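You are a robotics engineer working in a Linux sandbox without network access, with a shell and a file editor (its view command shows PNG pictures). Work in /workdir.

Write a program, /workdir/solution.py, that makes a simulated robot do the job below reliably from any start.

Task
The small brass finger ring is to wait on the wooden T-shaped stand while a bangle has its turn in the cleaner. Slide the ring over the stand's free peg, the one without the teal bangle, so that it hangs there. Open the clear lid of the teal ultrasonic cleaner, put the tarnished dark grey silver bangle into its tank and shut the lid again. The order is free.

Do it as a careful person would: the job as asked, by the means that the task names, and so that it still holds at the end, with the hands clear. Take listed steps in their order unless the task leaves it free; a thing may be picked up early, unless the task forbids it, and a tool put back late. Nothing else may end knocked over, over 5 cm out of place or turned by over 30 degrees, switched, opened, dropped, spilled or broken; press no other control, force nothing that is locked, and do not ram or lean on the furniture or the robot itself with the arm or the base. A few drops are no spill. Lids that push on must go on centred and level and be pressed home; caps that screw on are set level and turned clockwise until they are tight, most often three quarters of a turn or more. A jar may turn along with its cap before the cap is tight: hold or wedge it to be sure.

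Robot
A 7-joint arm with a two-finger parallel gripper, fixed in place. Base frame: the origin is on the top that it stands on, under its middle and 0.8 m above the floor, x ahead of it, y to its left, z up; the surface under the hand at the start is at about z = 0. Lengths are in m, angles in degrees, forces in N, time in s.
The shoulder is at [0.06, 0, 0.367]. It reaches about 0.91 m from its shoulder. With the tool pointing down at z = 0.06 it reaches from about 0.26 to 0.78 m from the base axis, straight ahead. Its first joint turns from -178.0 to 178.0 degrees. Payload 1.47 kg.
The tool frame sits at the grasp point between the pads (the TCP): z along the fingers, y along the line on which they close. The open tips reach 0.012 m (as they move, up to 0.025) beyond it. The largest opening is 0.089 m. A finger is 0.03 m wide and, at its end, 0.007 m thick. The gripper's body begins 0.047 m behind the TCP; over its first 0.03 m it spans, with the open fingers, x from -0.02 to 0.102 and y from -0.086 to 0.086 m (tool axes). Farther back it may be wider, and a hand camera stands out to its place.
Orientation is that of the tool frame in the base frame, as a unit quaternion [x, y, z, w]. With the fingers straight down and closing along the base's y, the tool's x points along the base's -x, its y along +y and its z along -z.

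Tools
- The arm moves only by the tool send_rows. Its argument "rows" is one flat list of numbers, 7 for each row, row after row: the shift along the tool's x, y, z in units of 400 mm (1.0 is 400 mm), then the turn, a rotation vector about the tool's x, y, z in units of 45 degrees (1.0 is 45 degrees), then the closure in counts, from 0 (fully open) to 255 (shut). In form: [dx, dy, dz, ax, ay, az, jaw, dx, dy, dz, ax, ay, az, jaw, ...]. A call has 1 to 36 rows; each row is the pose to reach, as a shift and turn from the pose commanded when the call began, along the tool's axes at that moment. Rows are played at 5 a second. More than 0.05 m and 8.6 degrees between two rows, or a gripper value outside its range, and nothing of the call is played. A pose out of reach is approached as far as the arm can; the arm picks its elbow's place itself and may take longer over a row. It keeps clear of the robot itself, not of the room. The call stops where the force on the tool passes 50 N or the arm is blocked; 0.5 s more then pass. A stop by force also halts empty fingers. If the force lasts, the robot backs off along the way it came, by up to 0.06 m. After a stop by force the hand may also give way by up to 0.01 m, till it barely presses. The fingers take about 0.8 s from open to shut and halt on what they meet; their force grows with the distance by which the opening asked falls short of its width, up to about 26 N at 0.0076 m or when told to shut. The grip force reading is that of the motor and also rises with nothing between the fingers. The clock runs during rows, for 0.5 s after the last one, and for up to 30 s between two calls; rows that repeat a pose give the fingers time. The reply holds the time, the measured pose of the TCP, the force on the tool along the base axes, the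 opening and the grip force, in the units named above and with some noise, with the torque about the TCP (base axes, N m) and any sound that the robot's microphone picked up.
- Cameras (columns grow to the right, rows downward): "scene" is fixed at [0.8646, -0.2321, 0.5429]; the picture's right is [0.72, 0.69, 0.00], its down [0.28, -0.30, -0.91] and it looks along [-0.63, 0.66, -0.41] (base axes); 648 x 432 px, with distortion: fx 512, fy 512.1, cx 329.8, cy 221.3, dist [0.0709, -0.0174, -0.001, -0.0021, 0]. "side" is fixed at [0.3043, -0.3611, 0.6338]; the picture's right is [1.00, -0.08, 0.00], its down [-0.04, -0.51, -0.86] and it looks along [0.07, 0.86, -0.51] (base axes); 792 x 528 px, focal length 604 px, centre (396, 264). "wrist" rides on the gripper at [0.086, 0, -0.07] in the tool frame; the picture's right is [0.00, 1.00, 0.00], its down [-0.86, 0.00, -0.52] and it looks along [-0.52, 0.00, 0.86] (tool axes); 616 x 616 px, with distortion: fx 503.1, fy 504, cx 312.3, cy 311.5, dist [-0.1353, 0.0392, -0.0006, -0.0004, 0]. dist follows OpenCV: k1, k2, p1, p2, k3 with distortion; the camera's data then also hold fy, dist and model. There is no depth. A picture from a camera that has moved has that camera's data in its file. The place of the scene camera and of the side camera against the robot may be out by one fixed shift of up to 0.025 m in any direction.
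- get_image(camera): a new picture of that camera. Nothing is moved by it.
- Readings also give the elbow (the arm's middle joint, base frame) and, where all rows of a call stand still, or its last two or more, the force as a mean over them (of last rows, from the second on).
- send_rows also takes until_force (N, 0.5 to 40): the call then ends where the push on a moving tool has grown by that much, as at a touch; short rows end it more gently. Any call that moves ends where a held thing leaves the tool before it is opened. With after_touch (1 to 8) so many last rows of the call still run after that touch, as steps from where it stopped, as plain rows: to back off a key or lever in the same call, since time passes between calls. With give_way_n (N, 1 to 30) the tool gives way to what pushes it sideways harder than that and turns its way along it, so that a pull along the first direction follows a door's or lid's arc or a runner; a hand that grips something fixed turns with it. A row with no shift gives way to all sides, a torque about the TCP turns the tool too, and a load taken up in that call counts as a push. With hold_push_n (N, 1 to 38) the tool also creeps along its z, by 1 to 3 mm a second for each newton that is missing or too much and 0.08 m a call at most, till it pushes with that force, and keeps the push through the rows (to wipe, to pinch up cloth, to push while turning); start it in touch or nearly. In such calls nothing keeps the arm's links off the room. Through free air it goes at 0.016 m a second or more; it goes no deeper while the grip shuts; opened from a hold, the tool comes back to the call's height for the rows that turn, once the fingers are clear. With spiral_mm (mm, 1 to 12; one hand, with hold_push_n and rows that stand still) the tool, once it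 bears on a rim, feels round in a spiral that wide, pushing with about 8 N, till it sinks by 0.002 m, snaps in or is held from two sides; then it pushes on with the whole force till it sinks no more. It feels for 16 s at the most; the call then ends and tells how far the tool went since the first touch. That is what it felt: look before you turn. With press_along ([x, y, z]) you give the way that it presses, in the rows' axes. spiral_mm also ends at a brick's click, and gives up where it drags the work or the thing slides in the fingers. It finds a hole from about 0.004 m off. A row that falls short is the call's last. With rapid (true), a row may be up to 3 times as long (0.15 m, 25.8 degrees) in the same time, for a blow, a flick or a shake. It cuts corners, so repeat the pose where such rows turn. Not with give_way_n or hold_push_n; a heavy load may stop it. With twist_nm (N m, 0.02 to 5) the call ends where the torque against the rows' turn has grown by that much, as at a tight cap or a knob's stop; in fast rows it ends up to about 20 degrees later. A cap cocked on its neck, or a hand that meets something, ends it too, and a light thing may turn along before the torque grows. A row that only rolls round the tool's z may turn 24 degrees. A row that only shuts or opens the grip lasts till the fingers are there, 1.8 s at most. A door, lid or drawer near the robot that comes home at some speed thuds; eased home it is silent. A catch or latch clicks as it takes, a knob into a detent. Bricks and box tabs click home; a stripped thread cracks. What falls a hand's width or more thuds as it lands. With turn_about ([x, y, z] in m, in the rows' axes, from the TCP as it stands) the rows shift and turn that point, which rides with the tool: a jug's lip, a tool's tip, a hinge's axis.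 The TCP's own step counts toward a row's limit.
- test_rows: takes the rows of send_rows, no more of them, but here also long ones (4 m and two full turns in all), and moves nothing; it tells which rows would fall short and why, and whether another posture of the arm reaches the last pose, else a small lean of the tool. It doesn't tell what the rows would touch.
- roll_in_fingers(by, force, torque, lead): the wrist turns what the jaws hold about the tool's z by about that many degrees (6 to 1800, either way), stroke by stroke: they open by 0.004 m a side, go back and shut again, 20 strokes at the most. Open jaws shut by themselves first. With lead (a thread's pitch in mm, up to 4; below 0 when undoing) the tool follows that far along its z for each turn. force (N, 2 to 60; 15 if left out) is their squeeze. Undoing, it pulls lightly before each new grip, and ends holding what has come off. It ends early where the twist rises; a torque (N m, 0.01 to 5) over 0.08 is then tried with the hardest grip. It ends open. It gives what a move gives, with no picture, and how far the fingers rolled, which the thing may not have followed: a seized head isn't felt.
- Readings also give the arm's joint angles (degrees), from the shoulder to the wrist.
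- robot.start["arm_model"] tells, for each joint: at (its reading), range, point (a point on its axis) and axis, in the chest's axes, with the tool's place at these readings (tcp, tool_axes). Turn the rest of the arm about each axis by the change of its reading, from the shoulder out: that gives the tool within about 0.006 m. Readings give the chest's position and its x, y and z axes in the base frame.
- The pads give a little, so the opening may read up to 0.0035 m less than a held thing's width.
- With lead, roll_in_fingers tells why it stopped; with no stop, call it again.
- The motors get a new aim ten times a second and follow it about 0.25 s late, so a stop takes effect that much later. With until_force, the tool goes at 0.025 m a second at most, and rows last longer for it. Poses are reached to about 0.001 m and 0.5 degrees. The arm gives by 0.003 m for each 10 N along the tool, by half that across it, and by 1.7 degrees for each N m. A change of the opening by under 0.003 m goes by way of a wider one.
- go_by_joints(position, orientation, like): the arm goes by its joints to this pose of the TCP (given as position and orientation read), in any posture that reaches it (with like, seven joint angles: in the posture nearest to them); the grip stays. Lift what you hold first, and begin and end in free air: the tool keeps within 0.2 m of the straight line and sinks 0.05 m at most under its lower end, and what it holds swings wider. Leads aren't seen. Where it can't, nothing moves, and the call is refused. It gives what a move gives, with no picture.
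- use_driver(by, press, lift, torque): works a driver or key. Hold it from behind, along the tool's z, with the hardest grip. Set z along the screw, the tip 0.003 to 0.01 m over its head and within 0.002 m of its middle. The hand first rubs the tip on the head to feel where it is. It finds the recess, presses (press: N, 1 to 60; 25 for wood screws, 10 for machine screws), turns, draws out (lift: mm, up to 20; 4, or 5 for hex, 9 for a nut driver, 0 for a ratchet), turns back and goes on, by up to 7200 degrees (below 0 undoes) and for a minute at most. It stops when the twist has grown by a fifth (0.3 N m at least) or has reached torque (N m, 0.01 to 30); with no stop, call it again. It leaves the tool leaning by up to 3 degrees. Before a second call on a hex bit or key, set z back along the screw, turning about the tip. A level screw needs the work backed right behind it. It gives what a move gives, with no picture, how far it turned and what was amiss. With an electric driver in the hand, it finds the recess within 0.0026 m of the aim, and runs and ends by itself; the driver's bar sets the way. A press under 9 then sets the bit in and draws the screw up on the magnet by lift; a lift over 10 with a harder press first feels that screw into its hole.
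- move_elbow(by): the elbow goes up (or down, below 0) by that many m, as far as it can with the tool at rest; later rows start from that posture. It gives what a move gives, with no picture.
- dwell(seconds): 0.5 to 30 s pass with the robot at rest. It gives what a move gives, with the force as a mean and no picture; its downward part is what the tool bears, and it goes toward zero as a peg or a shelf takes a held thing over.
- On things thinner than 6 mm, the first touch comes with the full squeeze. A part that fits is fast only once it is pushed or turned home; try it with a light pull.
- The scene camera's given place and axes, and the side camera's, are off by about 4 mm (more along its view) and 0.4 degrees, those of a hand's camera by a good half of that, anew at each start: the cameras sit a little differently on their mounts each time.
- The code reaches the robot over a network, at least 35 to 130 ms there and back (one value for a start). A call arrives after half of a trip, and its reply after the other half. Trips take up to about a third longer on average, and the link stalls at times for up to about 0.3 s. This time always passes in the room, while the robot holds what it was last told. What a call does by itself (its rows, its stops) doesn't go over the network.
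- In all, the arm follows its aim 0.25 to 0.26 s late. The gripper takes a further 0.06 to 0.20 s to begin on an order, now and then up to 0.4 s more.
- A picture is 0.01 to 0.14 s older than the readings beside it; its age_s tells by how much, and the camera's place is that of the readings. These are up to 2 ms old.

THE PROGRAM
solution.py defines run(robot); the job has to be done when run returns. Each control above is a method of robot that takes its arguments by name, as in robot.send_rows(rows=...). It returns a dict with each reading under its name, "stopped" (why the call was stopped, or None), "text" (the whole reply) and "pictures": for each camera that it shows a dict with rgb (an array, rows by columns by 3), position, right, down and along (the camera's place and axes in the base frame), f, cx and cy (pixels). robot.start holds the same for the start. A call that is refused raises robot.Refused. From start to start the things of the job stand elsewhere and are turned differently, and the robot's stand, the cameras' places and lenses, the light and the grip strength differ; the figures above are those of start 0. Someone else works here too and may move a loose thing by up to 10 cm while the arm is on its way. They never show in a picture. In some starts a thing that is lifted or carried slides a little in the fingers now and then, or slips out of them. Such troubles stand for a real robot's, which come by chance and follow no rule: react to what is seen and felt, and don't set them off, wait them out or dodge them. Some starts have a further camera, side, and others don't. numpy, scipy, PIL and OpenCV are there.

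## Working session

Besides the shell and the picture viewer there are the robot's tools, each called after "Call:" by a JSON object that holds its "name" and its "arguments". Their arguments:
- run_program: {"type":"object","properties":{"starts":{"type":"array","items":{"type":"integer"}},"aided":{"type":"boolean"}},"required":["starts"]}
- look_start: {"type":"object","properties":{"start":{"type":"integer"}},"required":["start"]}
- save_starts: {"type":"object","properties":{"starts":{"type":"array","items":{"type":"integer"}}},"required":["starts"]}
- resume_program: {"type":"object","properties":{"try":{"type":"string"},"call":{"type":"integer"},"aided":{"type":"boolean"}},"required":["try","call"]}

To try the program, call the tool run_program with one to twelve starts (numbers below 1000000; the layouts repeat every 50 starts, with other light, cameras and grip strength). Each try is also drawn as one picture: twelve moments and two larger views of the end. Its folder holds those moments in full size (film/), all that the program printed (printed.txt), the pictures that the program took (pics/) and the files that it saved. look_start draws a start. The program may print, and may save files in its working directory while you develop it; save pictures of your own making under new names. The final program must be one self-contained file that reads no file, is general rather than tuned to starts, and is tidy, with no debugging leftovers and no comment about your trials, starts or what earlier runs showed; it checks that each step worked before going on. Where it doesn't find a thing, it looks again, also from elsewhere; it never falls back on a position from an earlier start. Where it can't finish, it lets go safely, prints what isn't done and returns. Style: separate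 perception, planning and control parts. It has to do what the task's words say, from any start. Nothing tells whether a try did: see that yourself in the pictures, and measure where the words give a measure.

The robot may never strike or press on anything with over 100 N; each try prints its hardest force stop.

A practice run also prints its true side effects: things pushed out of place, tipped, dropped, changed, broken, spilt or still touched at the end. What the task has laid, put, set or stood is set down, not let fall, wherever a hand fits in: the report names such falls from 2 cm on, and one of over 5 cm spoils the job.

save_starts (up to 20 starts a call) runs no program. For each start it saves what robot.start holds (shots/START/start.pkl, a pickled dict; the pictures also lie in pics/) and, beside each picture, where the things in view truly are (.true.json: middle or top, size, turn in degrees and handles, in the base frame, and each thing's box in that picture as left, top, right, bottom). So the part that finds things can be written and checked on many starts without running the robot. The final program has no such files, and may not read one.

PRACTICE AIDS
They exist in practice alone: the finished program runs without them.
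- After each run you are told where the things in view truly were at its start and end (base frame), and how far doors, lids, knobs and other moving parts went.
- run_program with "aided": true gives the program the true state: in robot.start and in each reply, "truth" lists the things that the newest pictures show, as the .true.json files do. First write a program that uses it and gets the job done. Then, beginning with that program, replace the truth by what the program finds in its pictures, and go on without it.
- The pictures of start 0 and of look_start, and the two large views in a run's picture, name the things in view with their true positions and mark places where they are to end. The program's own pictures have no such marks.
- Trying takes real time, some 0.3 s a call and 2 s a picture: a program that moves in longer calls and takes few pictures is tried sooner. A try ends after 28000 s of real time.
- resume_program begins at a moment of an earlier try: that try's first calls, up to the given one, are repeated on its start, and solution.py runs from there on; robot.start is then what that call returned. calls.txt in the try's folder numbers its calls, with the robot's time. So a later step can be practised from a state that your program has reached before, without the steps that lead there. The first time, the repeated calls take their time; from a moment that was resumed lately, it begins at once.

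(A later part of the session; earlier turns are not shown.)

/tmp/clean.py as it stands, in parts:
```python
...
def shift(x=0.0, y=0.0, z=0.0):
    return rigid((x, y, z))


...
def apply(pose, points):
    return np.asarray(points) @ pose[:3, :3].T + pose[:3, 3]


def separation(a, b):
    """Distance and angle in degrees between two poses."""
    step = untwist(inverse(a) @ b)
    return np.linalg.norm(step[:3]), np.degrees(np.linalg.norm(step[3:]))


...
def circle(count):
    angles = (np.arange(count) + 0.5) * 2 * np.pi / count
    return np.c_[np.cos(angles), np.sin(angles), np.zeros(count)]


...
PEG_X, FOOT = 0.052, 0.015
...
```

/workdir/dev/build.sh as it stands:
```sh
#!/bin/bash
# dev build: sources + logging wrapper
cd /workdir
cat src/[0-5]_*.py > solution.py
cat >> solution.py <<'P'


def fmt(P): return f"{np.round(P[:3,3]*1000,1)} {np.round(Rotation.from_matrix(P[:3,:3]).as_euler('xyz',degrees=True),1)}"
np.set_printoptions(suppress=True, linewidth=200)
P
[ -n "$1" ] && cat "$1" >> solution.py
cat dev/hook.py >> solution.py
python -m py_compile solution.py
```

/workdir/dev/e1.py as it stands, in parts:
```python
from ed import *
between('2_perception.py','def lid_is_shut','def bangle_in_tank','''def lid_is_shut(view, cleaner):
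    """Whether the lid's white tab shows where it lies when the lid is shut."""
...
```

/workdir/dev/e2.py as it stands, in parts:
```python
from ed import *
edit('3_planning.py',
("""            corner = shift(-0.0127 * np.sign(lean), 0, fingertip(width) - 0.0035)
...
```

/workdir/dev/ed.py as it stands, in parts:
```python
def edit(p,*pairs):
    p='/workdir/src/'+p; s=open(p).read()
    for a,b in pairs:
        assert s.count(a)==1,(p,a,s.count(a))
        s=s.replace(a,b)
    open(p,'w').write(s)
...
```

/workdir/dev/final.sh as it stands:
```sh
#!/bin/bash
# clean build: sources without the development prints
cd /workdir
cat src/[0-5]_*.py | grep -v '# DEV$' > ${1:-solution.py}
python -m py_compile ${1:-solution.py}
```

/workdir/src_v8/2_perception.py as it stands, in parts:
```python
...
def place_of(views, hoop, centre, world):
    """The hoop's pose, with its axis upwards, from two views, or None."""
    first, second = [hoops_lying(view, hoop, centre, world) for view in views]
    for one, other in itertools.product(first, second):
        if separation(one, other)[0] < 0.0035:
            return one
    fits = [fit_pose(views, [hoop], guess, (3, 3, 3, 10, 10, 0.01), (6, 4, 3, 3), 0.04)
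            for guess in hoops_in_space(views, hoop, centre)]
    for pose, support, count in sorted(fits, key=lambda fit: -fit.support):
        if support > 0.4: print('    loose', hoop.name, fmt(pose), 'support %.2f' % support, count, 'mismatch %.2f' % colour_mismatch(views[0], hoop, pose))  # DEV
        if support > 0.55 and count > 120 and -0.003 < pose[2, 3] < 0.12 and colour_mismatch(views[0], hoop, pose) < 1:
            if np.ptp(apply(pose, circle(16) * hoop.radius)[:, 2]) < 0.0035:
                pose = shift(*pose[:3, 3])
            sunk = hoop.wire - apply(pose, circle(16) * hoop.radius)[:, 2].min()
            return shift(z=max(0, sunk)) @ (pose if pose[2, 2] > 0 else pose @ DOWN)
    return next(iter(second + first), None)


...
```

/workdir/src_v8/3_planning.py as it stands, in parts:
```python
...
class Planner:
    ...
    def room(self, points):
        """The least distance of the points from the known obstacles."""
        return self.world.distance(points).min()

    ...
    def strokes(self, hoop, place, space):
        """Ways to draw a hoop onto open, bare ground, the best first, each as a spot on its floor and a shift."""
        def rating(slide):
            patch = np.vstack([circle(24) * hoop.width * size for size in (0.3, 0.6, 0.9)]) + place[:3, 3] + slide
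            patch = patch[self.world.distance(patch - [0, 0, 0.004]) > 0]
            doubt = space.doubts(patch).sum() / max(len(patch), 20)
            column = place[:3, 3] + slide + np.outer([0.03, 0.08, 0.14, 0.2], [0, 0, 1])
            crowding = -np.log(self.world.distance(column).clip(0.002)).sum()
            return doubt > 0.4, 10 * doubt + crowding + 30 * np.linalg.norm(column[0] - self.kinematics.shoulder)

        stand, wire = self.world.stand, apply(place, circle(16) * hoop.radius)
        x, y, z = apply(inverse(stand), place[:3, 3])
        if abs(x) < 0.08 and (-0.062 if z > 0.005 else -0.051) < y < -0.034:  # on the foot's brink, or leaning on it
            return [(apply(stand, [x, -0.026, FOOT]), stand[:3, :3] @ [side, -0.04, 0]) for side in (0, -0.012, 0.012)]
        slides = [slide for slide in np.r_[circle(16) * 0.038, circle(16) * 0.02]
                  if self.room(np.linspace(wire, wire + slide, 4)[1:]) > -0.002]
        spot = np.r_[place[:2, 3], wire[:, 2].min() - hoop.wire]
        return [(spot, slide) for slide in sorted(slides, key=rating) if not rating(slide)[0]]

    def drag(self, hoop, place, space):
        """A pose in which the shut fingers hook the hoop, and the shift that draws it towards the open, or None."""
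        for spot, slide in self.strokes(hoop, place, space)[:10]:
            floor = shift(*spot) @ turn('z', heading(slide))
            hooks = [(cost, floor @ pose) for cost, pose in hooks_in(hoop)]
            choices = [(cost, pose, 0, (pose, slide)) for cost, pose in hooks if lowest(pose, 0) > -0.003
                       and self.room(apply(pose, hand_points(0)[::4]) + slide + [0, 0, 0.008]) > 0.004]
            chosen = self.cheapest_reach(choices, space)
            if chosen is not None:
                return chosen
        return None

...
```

Call:
{"name": "run_program", "arguments": {"starts": [8,14]}}

```text
start 8: the program ran to its end; ended at 477 s after 211 calls; force stops 0; side effects: none; picture: runs/043_start8/film.png
truly, at the start (base frame, m): grimy brass ring middle [0.439, 0.167, 0.002], turned 11.0 degrees; right peg of the stand top [0.397, 0.43, 0.215], turned 0.0 degrees; cleaner's lid middle [0.51, 0.358, 0.095], turned to -0.0 degrees (shut 0.0, open 100.0); grimy silver bangle middle [0.589, 0.096, 0.002], turned 92.0 degrees; cleaner's tank top [0.51, 0.36, 0.035], turned 0.0 degrees; enamelled bangle middle [0.293, 0.444, 0.191], turned 0.0 degrees; abalone shell middle [0.104, 0.457, 0.008], turned 0.0 degrees; engraved barrel bead middle [0.114, 0.356, 0.006], turned -65.0 degrees; spiral bead earring middle [0.149, 0.392, 0.006], turned 0.0 degrees; wire hoop middle [0.072, 0.412, 0.004], turned 62.0 degrees; brooch needle middle [0.12, 0.383, 0.002], turned to -0.0 degrees (shut 0.0, open 120.0); wire hoop middle [0.073, 0.413, 0.003], turned 80.0 degrees; brooch needle middle [0.13, 0.408, 0.002], turned to -0.0 degrees (shut 0.0, open 120.0); spiral bead middle [0.161, 0.394, 0.006], turned -3.0 degrees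; wire hoop middle [0.072, 0.411, 0.002], turned 65.0 degrees; pliers handle middle [0.166, 0.447, 0.01], turned to -0.0 degrees (shut 0.0, open 26.0)
truly, at the end (base frame, m): grimy brass ring middle [0.369, 0.426, 0.019], turned -14.0 degrees; right peg of the stand top [0.397, 0.43, 0.215], turned 0.0 degrees; cleaner's lid middle [0.51, 0.432, 0.161], turned to 97.4 degrees (shut 0.0, open 100.0); grimy silver bangle middle [0.589, 0.096, 0.002], turned 92.0 degrees; cleaner's tank top [0.51, 0.36, 0.035], turned 0.0 degrees; enamelled bangle middle [0.293, 0.444, 0.191], turned 0.0 degrees; display stand middle [0.343, 0.44, 0.114], turned 0.0 degrees; cleaner's time key middle [0.47, 0.28, 0.035], slid to -0.0 (shut 0.0, open 0.002); small glass bead middle [0.266, 0.332, 0.002], turned -21.0 degrees; small glass bead middle [0.256, 0.353, 0.002], turned -83.0 degrees; jump ring middle [0.245, 0.33, 0.0], turned 137.0 degrees; ultrasonic cleaner middle [0.51, 0.341, 0.046], turned 0.0 degrees; small wooden bead middle [0.245, 0.392, 0.002], turned -152.0 degrees; beaded ball middle [0.204, 0.26, 0.011], turned 32.0 degrees; ear wire middle [0.209, 0.326, 0.001], turned 0.0 degrees; earring hook middle [0.206, 0.307, 0.002], turned to -0.0 degrees (shut -100.0, open 100.0)
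truly, parts that move: cleaner's lid turns from 0 (shut) to 100 (open) degrees: -0 at the start, -0 to 97.4 on the way, 97.4 at the end; brooch needle turns from 0 (shut) to 120 (open) degrees: -0 at the start, -0 to -0 on the way, -0 at the end; brooch needle turns from 0 (shut) to 120 (open) degrees: -0 at the start, -0 to -0 on the way, -0 at the end; pliers handle turns from 0 (shut) to 26 (open) degrees: -0 at the start, -0 to -0 on the way, -0 at the end; cleaner's time key slides from 0 (shut) to 2 (open) mm: -0 at the start, -0 to -0 on the way, -0 at the end; cleaner's start key slides from 0 (shut) to 2 (open) mm: -0 at the start, -0 to -0 on the way, -0 at the end; earring hook turns from -100 (shut) to 100 (open) degrees: -0 at the start, -0 to -0 on the way, -0 at the end; UV lamp's start key slides from 0 (shut) to 2 (open) mm: -0 at the start, -0 to -0 on the way, -0 at the end
let go at [-157.1   43.1  106. ] [175.4  70.3 -94.4]
check_hold: the ring slipped out of the fingers
hang_ring: the ring lies where the hand cannot get at it
hang_ring: the ring lies where the hand cannot get at it
hang_ring: the ring lies where the hand cannot get at it
result False

start 14: the program ran to its end; ended at 575 s after 290 calls; force stops 0; side effects: none; picture: runs/043_start14/film.png
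truly, at the start (base frame, m): grimy brass ring middle [0.537, 0.02, 0.002], turned 158.0 degrees; right peg of the stand top [0.497, 0.43, 0.215], turned 0.0 degrees; cleaner's lid middle [0.61, 0.358, 0.095], turned to -0.0 degrees (shut 0.0, open 100.0); grimy silver bangle middle [0.603, -0.032, 0.002], turned -154.0 degrees; cleaner's tank top [0.61, 0.36, 0.035], turned 0.0 degrees; enamelled bangle middle [0.393, 0.444, 0.191], turned 0.0 degrees; engraved barrel bead middle [0.186, 0.339, 0.005], turned 99.0 degrees; zigzag tube bead middle [0.181, 0.316, 0.005], turned 60.0 degrees; zigzag tube bead middle [0.183, 0.325, 0.004], turned 71.0 degrees; engraved barrel bead middle [0.214, 0.356, 0.006], turned -65.0 degrees; zigzag tube bead middle [0.195, 0.313, 0.005], turned 80.0 degrees; zigzag tube bead middle [0.195, 0.322, 0.004], turned -173.0 degrees; zigzag tube bead middle [0.186, 0.308, 0.004], turned 105.0 degrees; twisted glass bead middle [0.148, 0.299, 0.005], turned 162.0 degrees; striped glass pendant middle [0.139, 0.322, 0.004], turned 8.0 degrees; large crystal bead middle [0.12, 0.33, 0.005], turned 140.0 degrees
truly, at the end (base frame, m): grimy brass ring middle [0.498, 0.431, 0.208], turned 180.0 degrees; right peg of the stand top [0.497, 0.431, 0.215], turned 0.0 degrees; cleaner's lid middle [0.61, 0.434, 0.16], turned to 98.6 degrees (shut 0.0, open 100.0); grimy silver bangle middle [0.603, -0.032, 0.002], turned -154.0 degrees; enamelled bangle middle [0.393, 0.444, 0.19], turned 0.0 degrees; display stand middle [0.443, 0.441, 0.114], turned 0.0 degrees; cleaner's time key middle [0.57, 0.28, 0.035], slid to -0.0 (shut 0.0, open 0.002); small glass bead middle [0.366, 0.332, 0.002], turned -21.0 degrees; small glass bead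 middle [0.356, 0.353, 0.002], turned -83.0 degrees; ear wire middle [0.345, 0.304, 0.001], turned -127.0 degrees; jump ring middle [0.345, 0.33, 0.0], turned 137.0 degrees; ultrasonic cleaner middle [0.61, 0.341, 0.046], turned 0.0 degrees; small wooden bead middle [0.345, 0.392, 0.002], turned -152.0 degrees; beaded ball middle [0.304, 0.26, 0.011], turned 32.0 degrees; ear wire middle [0.309, 0.326, 0.001], turned 0.0 degrees; earring hook middle [0.306, 0.307, 0.002], turned to -0.0 degrees (shut -100.0, open 100.0)
truly, parts that move: cleaner's lid turns from 0 (shut) to 100 (open) degrees: -0 at the start, -0 to 98.6 on the way, 98.6 at the end; threaded glass bead turns from -152 (shut) to 168 (open) degrees: -0 at the start, -0 to -0 on the way, -0 at the end; threaded crystal bead turns from -205 (shut) to 115 (open) degrees: -0 at the start, -0 to -0 on the way, -0 at the end; earring hook turns from -100 (shut) to 100 (open) degrees: -0 at the start, -0 to -0 on the way, -0 at the end; cleaner's time key slides from 0 (shut) to 2 (open) mm: -0 at the start, -0 to -0 on the way, -0 at the end; cleaner's start key slides from 0 (shut) to 2 (open) mm: -0 at the start, -0 to -0 on the way, -0 at the end; UV lamp's start key slides from 0 (shut) to 2 (open) mm: -0 at the start, -0 to -0 on the way, -0 at the end; UV lamp's drawer slides from 0 (shut) to 85 (open) mm: 0 at the start, 0 to 0 on the way, 0 at the end
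let go at [-138.5   40.3  114.3] [175.4  70.  -94. ]
check_hold: the ring slipped out of the fingers
hang_ring: the ring lies where the hand cannot get at it
result True
```

```bash
cd /workdir; python - <<'E'
import sys; sys.path.insert(0,'dev')
from ed import *
edit('2_perception.py', ("""                pose = shift(*pose[:3, 3])
            sunk""", """                pose = next((flat for flat in first if separation(flat, pose)[0] < 0.006), shift(*pose[:3, 3]))
            sunk"""))
E
grep -n "flat for flat" src/2_perception.py; dev/build.sh dev/x_drop.py; grep -v trim runs/043_start14/dev.txt | grep -E "loose|reach|drag|hang_ring|grip" | uniq -c | cut -c1-200;  grep -v trim runs/043_start8/dev.txt | grep -E "loose|reach|drag|hang_ring|grip" | uniq -c | cut -c1-200
```

```text
329:                pose = next((flat for flat in first if separation(flat, pose)[0] < 0.006), shift(*pose[:3, 3]))
      1     reach (240, 0, 0.0325, 0.024, True) cost 0.10
      1     gripped 0.0238 10.5 [-0.3  0.3 -0.2]
      1 == hang_ring
      1     loose ring [474.7 428.   16.6] [-0.3  0.4 -0. ] support 0.68 192 mismatch 0.17
      1     reach (60, 50, 0.0325, 0.024, False) cost 27.91
      1     reach ('[473.4 420.9  42.1] [ 180.    48.  -108.8]', array([-0.02 , -0.004,  0.   ])) cost 9.66
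      1     drag touch [-0.   0.1  2.4]
      1     loose ring [455.2 426.1  16.8] [-1.3  2.7 -0. ] support 0.67 192 mismatch 0.19
      1     reach None cost inf
      1     reach ('[457.3 415.8  42.7] [-146.4  -42.8   24.4]', array([ 0.02 , -0.004,  0.   ])) cost 10.21
      1     drag touch [-0.1 -0.7  1.7]
      1     loose ring [471.8 424.7  12.7] [3.  0.6 0. ] support 0.60 192 mismatch 0.23
      1     reach None cost inf
      1 hang_ring: the ring lies where the hand cannot get at it
      1     loose ring [472.4 424.6  16.4] [-0.1  0.9 -0. ] support 0.67 192 mismatch 0.19
      1     reach None cost inf
      1     reach ('[475.  415.8  43.3] [ 151.5   31.6 -147.1]', array([-0.007, -0.037,  0.   ])) cost 8.76
      1     drag touch [0.5 0.7 1.8]
      1     loose ring [467.  393.3   6.9] [61.3 -0.6  1.8] support 0.80 192 mismatch 0.11
      1     reach None cost inf
      1     reach ('[469.9 396.9  39.8] [129.9  14.5 163.7]', array([ 0.  , -0.04, -0.  ])) cost 12.36
      1     drag touch [ 0.3 -0.2  0.3]
      1     reach (240, -40, 0.0325, 0.024, False) cost 5.76
      1     reach ('[470.3 360.3  26.9] [ 141.9   17.6 -174.6]', array([-0.007, -0.037,  0.   ])) cost 0.56
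      1     drag touch [-0.1  0.  -1.3]
      1     reach (300, 0, 0.0325, 0.024, True) cost 0.66
      1     gripped 0.0243 10.7 [-0.4  0.5 -0.3]
      2     loose ring [438.4 168.6  -3.4] [0.3 0.1 0. ] support 0.97 192 mismatch 0.10
      1     loose ring [438.4 168.6  -3.4] [ 0.1  0.4 -0. ] support 0.97 192 mismatch 0.10
      1     loose ring [438.4 168.6  -3.4] [0.3 0.1 0. ] support 0.97 192 mismatch 0.10
      1     loose ring [438.3 169.   -4.3] [63.2 22.  13.8] support 0.59 192 mismatch 0.99
      2     loose ring [429.6 186.9 -33. ] [11.5  4.4  0.4] support 0.56 192 mismatch 1.29
      1     loose ring [438.7 168.5  17.9] [ 8.8 28.1 14.3] support 0.52 192 mismatch 0.08
      1     loose ring [438.3 168.6  19.4] [-16.9   6.4  -0.8] support 0.49 192 mismatch 0.08
      1     loose ring [429.7 187.  -33.5] [52.7 19.3  9.1] support 0.49 192 mismatch 1.59
      2     loose ring [438.3 168.6  19.3] [-17.2   5.2  -0.8] support 0.49 192 mismatch 0.08
      1     loose ring [431.9 187.6 -33.3] [ 39.  -26.5  -9.6] support 0.42 192 mismatch 1.28
      1     loose ring [438.3 168.4  17.6] [ 29.2  -2.4 -10.9] support 0.42 192 mismatch 0.08
      1     reach (285, 0, 0.0325, 0.024, True) cost 0.17
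      1     gripped 0.0239 9.5 [ 0.3  0.2 -0.3]
      1 == hang_ring
      1     loose ring [352.4 429.3  15.5] [-0.2  1.4 -0. ] support 0.65 192 mismatch 0.20
     11     reach None cost inf
      1 hang_ring: the ring lies where the hand cannot get at it
      1     reach (255, -50, 0.0325, 0.024, False) cost 29.13
      1     reach ('[350.2 421.7  43.9] [ 180.    48.  -101.3]', array([ 0.02 , -0.004,  0.   ])) cost 11.17
      1     drag touch [-0.5  0.3  1.4]
      1     reach (240, -50, 0.0325, 0.024, False) cost 28.00
      1     reach ('[373.1 415.6  43.1] [ 138.4   27.6 -161.1]', array([-0.02 , -0.004,  0.   ])) cost 10.42
      1     drag touch [-0.1  0.2  0.3]
      1     reach (255, -50, 0.0325, 0.024, False) cost 26.62
      1     reach ('[351.5 411.6  42. ] [-155.6  -59.7   49.9]', array([0.02 , 0.004, 0.   ])) cost 8.71
      1     drag touch [-0.5  1.1  1.6]
      1     loose ring [369.  427.9  15. ] [-0.2  1.2 -0. ] support 0.69 192 mismatch 0.26
     11     reach None cost inf
      1 hang_ring: the ring lies where the hand cannot get at it
      1     loose ring [369.3 427.5  15.4] [-1.4 -0.8  0. ] support 0.68 192 mismatch 0.35
     11     reach None cost inf
      1 hang_ring: the ring lies where the hand cannot get at it
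```

```bash
cd /workdir; python - <<'E'
import sys; sys.path.insert(0,'dev')
from ed import *
edit('3_planning.py', ("""        if abs(x) < 0.08 and (-0.062 if z > 0.005 else -0.051) < y < -0.034:  # on the foot's brink, or leaning on it
            return [(apply(stand, [x, -0.026, FOOT]), stand[:3, :3] @ [side, -0.04, 0]) for side in (0, -0.012, 0.012)]
        slides = [slide for slide in np.r_[circle(16) * 0.038, circle(16) * 0.02]
                  if self.room(np.linspace(wire, wire + slide, 4)[1:]) > -0.002]
        spot = np.r_[place[:2, 3], wire[:, 2].min() - hoop.wire]
        return [(spot, slide) for slide in sorted(slides, key=rating) if not rating(slide)[0]]
""", """        if abs(x) < 0.08 and (-0.062 if z > 0.005 else -0.051) < y < 0.04:  # on the stand's foot, or leaning on it
            for side in (0, -0.012, 0.012, -0.025, 0.025):
                yield apply(stand, [x, max(y, -0.026), FOOT]), stand[:3, :3] @ [side, -0.04, 0]
        slides = [slide for slide in np.r_[circle(16) * 0.038, circle(16) * 0.02]
                  if self.room(np.linspace(wire, wire + slide, 4)[1:]) > -0.002 and not rating(slide)[0]]
        for slide in sorted(slides, key=rating)[:10]:
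            yield np.r_[place[:2, 3], wire[:, 2].min() - hoop.wire], slide
"""), ("in self.strokes(hoop, place, space)[:10]:", "in self.strokes(hoop, place, space):"))
E
grep -n "stand's foot, or leaning" src/3_planning.py; dev/build.sh dev/x_drop.py; cd dev; python t36.py "[(31,-12,17),(10,-12,17),(0,-5,17),(-20,-15,17),(50,-20,17),(55,5,17)]" 0.51
```

```text
374:        if abs(x) < 0.08 and (-0.062 if z > 0.005 else -0.051) < y < 0.04:  # on the stand's foot, or leaning on it
(31, -12, 17) t48>[ 31. -48.] t32>[ 31. -66.] t41>[ 13. -94.] grasp 0 15s
(10, -12, 17) t36>[ 10. -48.] t36>[ 10. -66.] t36>[  4. -99.] grasp 0 15s
(0, -5, 17) t48>[  0. -40.] t36>[ -0. -48.] t36>[  0. -66.] t34>[ -6. -99.] grasp 0 24s
(-20, -15, 17) t41>[-20. -48.] t37>[-20. -66.] t36>[-26. -99.] grasp 0 20s
(50, -20, 17) t41>[ 50. -48.] t41>[ 50. -66.] t16>[ 32. -94.] t36>[  13. -122.] grasp 0 22s
(55, 5, 17) t37>[ 33. -30.] t32>[ 33. -48.] t32>[ 33. -66.] t41>[ 15. -94.] grasp 0 21s
```

Call:
{"name": "run_program", "arguments": {"starts": [8,13,14]}}

```text
start 8: the program ran to its end; ended at 418 s after 209 calls; force stops 0; side effects: none; picture: runs/044_start8/film.png
truly, at the start (base frame, m): grimy brass ring middle [0.439, 0.167, 0.002], turned 11.0 degrees; right peg of the stand top [0.397, 0.43, 0.215], turned 0.0 degrees; cleaner's lid middle [0.51, 0.358, 0.095], turned to -0.0 degrees (shut 0.0, open 100.0); grimy silver bangle middle [0.589, 0.096, 0.002], turned 92.0 degrees; cleaner's tank top [0.51, 0.36, 0.035], turned 0.0 degrees; enamelled bangle middle [0.293, 0.444, 0.191], turned 0.0 degrees; abalone shell middle [0.104, 0.457, 0.008], turned 0.0 degrees; engraved barrel bead middle [0.114, 0.356, 0.006], turned -65.0 degrees; spiral bead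 earring middle [0.149, 0.392, 0.006], turned 0.0 degrees; wire hoop middle [0.072, 0.412, 0.004], turned 62.0 degrees; brooch needle middle [0.12, 0.383, 0.002], turned to -0.0 degrees (shut 0.0, open 120.0); wire hoop middle [0.073, 0.413, 0.003], turned 80.0 degrees; brooch needle middle [0.13, 0.408, 0.002], turned to -0.0 degrees (shut 0.0, open 120.0); spiral bead middle [0.161, 0.394, 0.006], turned -3.0 degrees; wire hoop middle [0.072, 0.411, 0.002], turned 65.0 degrees; pliers handle middle [0.166, 0.447, 0.01], turned to -0.0 degrees (shut 0.0, open 26.0)
truly, at the end (base frame, m): grimy brass ring middle [0.397, 0.428, 0.208], turned 6.0 degrees; right peg of the stand top [0.397, 0.431, 0.215], turned 0.0 degrees; cleaner's lid middle [0.51, 0.432, 0.161], turned to 97.5 degrees (shut 0.0, open 100.0); grimy silver bangle middle [0.589, 0.096, 0.002], turned 92.0 degrees; cleaner's tank top [0.51, 0.36, 0.035], turned 0.0 degrees; enamelled bangle middle [0.293, 0.444, 0.19], turned 0.0 degrees; display stand middle [0.343, 0.441, 0.114], turned 0.0 degrees; cleaner's time key middle [0.47, 0.28, 0.035], slid to -0.0 (shut 0.0, open 0.002); small glass bead middle [0.266, 0.332, 0.002], turned -21.0 degrees; small glass bead middle [0.256, 0.353, 0.002], turned -83.0 degrees; ear wire middle [0.245, 0.304, 0.001], turned -127.0 degrees; jump ring middle [0.245, 0.33, 0.0], turned 137.0 degrees; ultrasonic cleaner middle [0.51, 0.341, 0.046], turned 0.0 degrees; small wooden bead middle [0.245, 0.392, 0.002], turned -152.0 degrees; beaded ball middle [0.204, 0.26, 0.011], turned 32.0 degrees; ear wire middle [0.209, 0.326, 0.001], turned 0.0 degrees
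truly, parts that move: cleaner's lid turns from 0 (shut) to 100 (open) degrees: -0 at the start, -0 to 97.5 on the way, 97.5 at the end; brooch needle turns from 0 (shut) to 120 (open) degrees: -0 at the start, -0 to -0 on the way, -0 at the end; brooch needle turns from 0 (shut) to 120 (open) degrees: -0 at the start, -0 to -0 on the way, -0 at the end; pliers handle turns from 0 (shut) to 26 (open) degrees: -0 at the start, -0 to -0 on the way, -0 at the end; cleaner's time key slides from 0 (shut) to 2 (open) mm: -0 at the start, -0 to -0 on the way, -0 at the end; cleaner's start key slides from 0 (shut) to 2 (open) mm: -0 at the start, -0 to -0 on the way, -0 at the end; earring hook turns from -100 (shut) to 100 (open) degrees: -0 at the start, -0 to -0 on the way, -0 at the end; UV lamp's start key slides from 0 (shut) to 2 (open) mm: -0 at the start, -0 to -0 on the way, -0 at the end
let go at [-156.1   43.2  106.6] [174.9  70.1 -94.8]
check_hold: the ring slipped out of the fingers
result True

start 13: the program ran to its end; ended at 474 s after 230 calls; force stops 0; side effects: none; picture: runs/044_start13/film.png
truly, at the start (base frame, m): grimy brass ring middle [0.578, 0.102, 0.002], turned -11.0 degrees; right peg of the stand top [0.397, 0.43, 0.215], turned 0.0 degrees; cleaner's lid middle [0.51, 0.358, 0.095], turned to -0.0 degrees (shut 0.0, open 100.0); grimy silver bangle middle [0.498, 0.145, 0.002], turned -174.0 degrees; cleaner's tank top [0.51, 0.36, 0.035], turned 0.0 degrees; enamelled bangle middle [0.293, 0.444, 0.191], turned 0.0 degrees; cleaner's time key middle [0.47, 0.28, 0.035], slid to -0.0 (shut 0.0, open 0.002); display stand middle [0.343, 0.44, 0.114], turned 0.0 degrees; ultrasonic cleaner middle [0.51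, 0.341, 0.046], turned 0.0 degrees; cleaner's start key middle [0.55, 0.28, 0.035], slid to -0.0 (shut 0.0, open 0.002)
truly, at the end (base frame, m): grimy brass ring middle [0.396, 0.429, 0.208], turned 5.0 degrees; right peg of the stand top [0.396, 0.431, 0.215], turned -1.0 degrees; cleaner's lid middle [0.51, 0.433, 0.161], turned to 98.3 degrees (shut 0.0, open 100.0); grimy silver bangle middle [0.498, 0.145, 0.002], turned -174.0 degrees; enamelled bangle middle [0.292, 0.447, 0.191], turned -1.0 degrees; display stand middle [0.342, 0.442, 0.114], turned -1.0 degrees; cleaner's time key middle [0.47, 0.28, 0.035], slid to -0.0 (shut 0.0, open 0.002); small glass bead middle [0.266, 0.332, 0.002], turned -21.0 degrees; small glass bead middle [0.256, 0.353, 0.002], turned -83.0 degrees; ear wire middle [0.245, 0.304, 0.001], turned -127.0 degrees; jump ring middle [0.245, 0.33, 0.0], turned 137.0 degrees; ultrasonic cleaner middle [0.51, 0.341, 0.046], turned 0.0 degrees; small wooden bead middle [0.245, 0.392, 0.002], turned -152.0 degrees; beaded ball middle [0.204, 0.26, 0.011], turned 32.0 degrees; ear wire middle [0.209, 0.326, 0.001], turned 0.0 degrees; earring hook middle [0.206, 0.307, 0.002], turned to -0.0 degrees (shut -100.0, open 100.0)
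truly, parts that move: cleaner's lid turns from 0 (shut) to 100 (open) degrees: -0 at the start, -0 to 98.3 on the way, 98.3 at the end; cleaner's time key slides from 0 (shut) to 2 (open) mm: -0 at the start, -0 to -0 on the way, -0 at the end; cleaner's start key slides from 0 (shut) to 2 (open) mm: -0 at the start, -0 to -0 on the way, -0 at the end; earring hook turns from -100 (shut) to 100 (open) degrees: -0 at the start, -0 to -0 on the way, -0 at the end; UV lamp's start key slides from 0 (shut) to 2 (open) mm: -0 at the start, -0 to -0 on the way, -0 at the end; UV lamp's drawer slides from 0 (shut) to 85 (open) mm: 0 at the start, 0 to 0 on the way, 0 at the end; polisher's switch turns from -10 (shut) to 10 (open) degrees: -10 at the start, -10 to -10 on the way, -10 at the end; pliers handle turns from 0 (shut) to 26 (open) degrees: -0 at the start, -0 to -0 on the way, -0 at the end
let go at [-169.1   47.9  105.6] [176.1  70.3 -93.5]
check_hold: the ring slipped out of the fingers
result True

start 14: the program ran to its end; ended at 414 s after 209 calls; force stops 0; side effects: none; picture: runs/044_start14/film.png
truly, at the start (base frame, m): grimy brass ring middle [0.537, 0.02, 0.002], turned 158.0 degrees; right peg of the stand top [0.497, 0.43, 0.215], turned 0.0 degrees; cleaner's lid middle [0.61, 0.358, 0.095], turned to -0.0 degrees (shut 0.0, open 100.0); grimy silver bangle middle [0.603, -0.032, 0.002], turned -154.0 degrees; cleaner's tank top [0.61, 0.36, 0.035], turned 0.0 degrees; enamelled bangle middle [0.393, 0.444, 0.191], turned 0.0 degrees; engraved barrel bead middle [0.186, 0.339, 0.005], turned 99.0 degrees; zigzag tube bead middle [0.181, 0.316, 0.005], turned 60.0 degrees; zigzag tube bead middle [0.183,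 0.325, 0.004], turned 71.0 degrees; engraved barrel bead middle [0.214, 0.356, 0.006], turned -65.0 degrees; zigzag tube bead middle [0.195, 0.313, 0.005], turned 80.0 degrees; zigzag tube bead middle [0.195, 0.322, 0.004], turned -173.0 degrees; zigzag tube bead middle [0.186, 0.308, 0.004], turned 105.0 degrees; twisted glass bead middle [0.148, 0.299, 0.005], turned 162.0 degrees; striped glass pendant middle [0.139, 0.322, 0.004], turned 8.0 degrees; large crystal bead middle [0.12, 0.33, 0.005], turned 140.0 degrees
truly, at the end (base frame, m): grimy brass ring middle [0.497, 0.428, 0.208], turned 179.0 degrees; right peg of the stand top [0.498, 0.427, 0.215], turned -1.0 degrees; cleaner's lid middle [0.61, 0.433, 0.161], turned to 98.3 degrees (shut 0.0, open 100.0); grimy silver bangle middle [0.603, -0.032, 0.002], turned -154.0 degrees; enamelled bangle middle [0.393, 0.443, 0.19], turned -4.0 degrees; display stand middle [0.443, 0.437, 0.114], turned -1.0 degrees; cleaner's time key middle [0.57, 0.28, 0.035], slid to -0.0 (shut 0.0, open 0.002); small glass bead middle [0.366, 0.332, 0.002], turned -21.0 degrees; small glass bead middle [0.356, 0.353, 0.002], turned -83.0 degrees; ear wire middle [0.345, 0.304, 0.001], turned -127.0 degrees; jump ring middle [0.345, 0.33, 0.0], turned 137.0 degrees; ultrasonic cleaner middle [0.61, 0.341, 0.046], turned 0.0 degrees; small wooden bead middle [0.345, 0.392, 0.002], turned -152.0 degrees; beaded ball middle [0.304, 0.26, 0.011], turned 32.0 degrees; ear wire middle [0.309, 0.326, 0.001], turned 0.0 degrees; earring hook middle [0.306, 0.307, 0.002], turned to -0.0 degrees (shut -100.0, open 100.0)
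truly, parts that move: cleaner's lid turns from 0 (shut) to 100 (open) degrees: -0 at the start, -0 to 98.3 on the way, 98.3 at the end; threaded glass bead turns from -152 (shut) to 168 (open) degrees: -0 at the start, -0 to -0 on the way, -0 at the end; threaded crystal bead turns from -205 (shut) to 115 (open) degrees: -0 at the start, -0 to -0 on the way, -0 at the end; earring hook turns from -100 (shut) to 100 (open) degrees: -0 at the start, -0 to -0 on the way, -0 at the end; cleaner's time key slides from 0 (shut) to 2 (open) mm: -0 at the start, -0 to -0 on the way, -0 at the end; cleaner's start key slides from 0 (shut) to 2 (open) mm: -0 at the start, -0 to -0 on the way, -0 at the end; UV lamp's start key slides from 0 (shut) to 2 (open) mm: -0 at the start, -0 to -0 on the way, -0 at the end; UV lamp's drawer slides from 0 (shut) to 85 (open) mm: 0 at the start, 0 to 0 on the way, 0 at the end
let go at [-139.1   41.1  113.9] [175.6  69.8 -93.7]
check_hold: the ring slipped out of the fingers
result True
```

```bash
cd /workdir; rm -rf src_v8; cp -r src src_v8; dev/build.sh; dev/final.sh /tmp/clean.py; python dev/lint.py /tmp/clean.py
```

```text
unused def run
```

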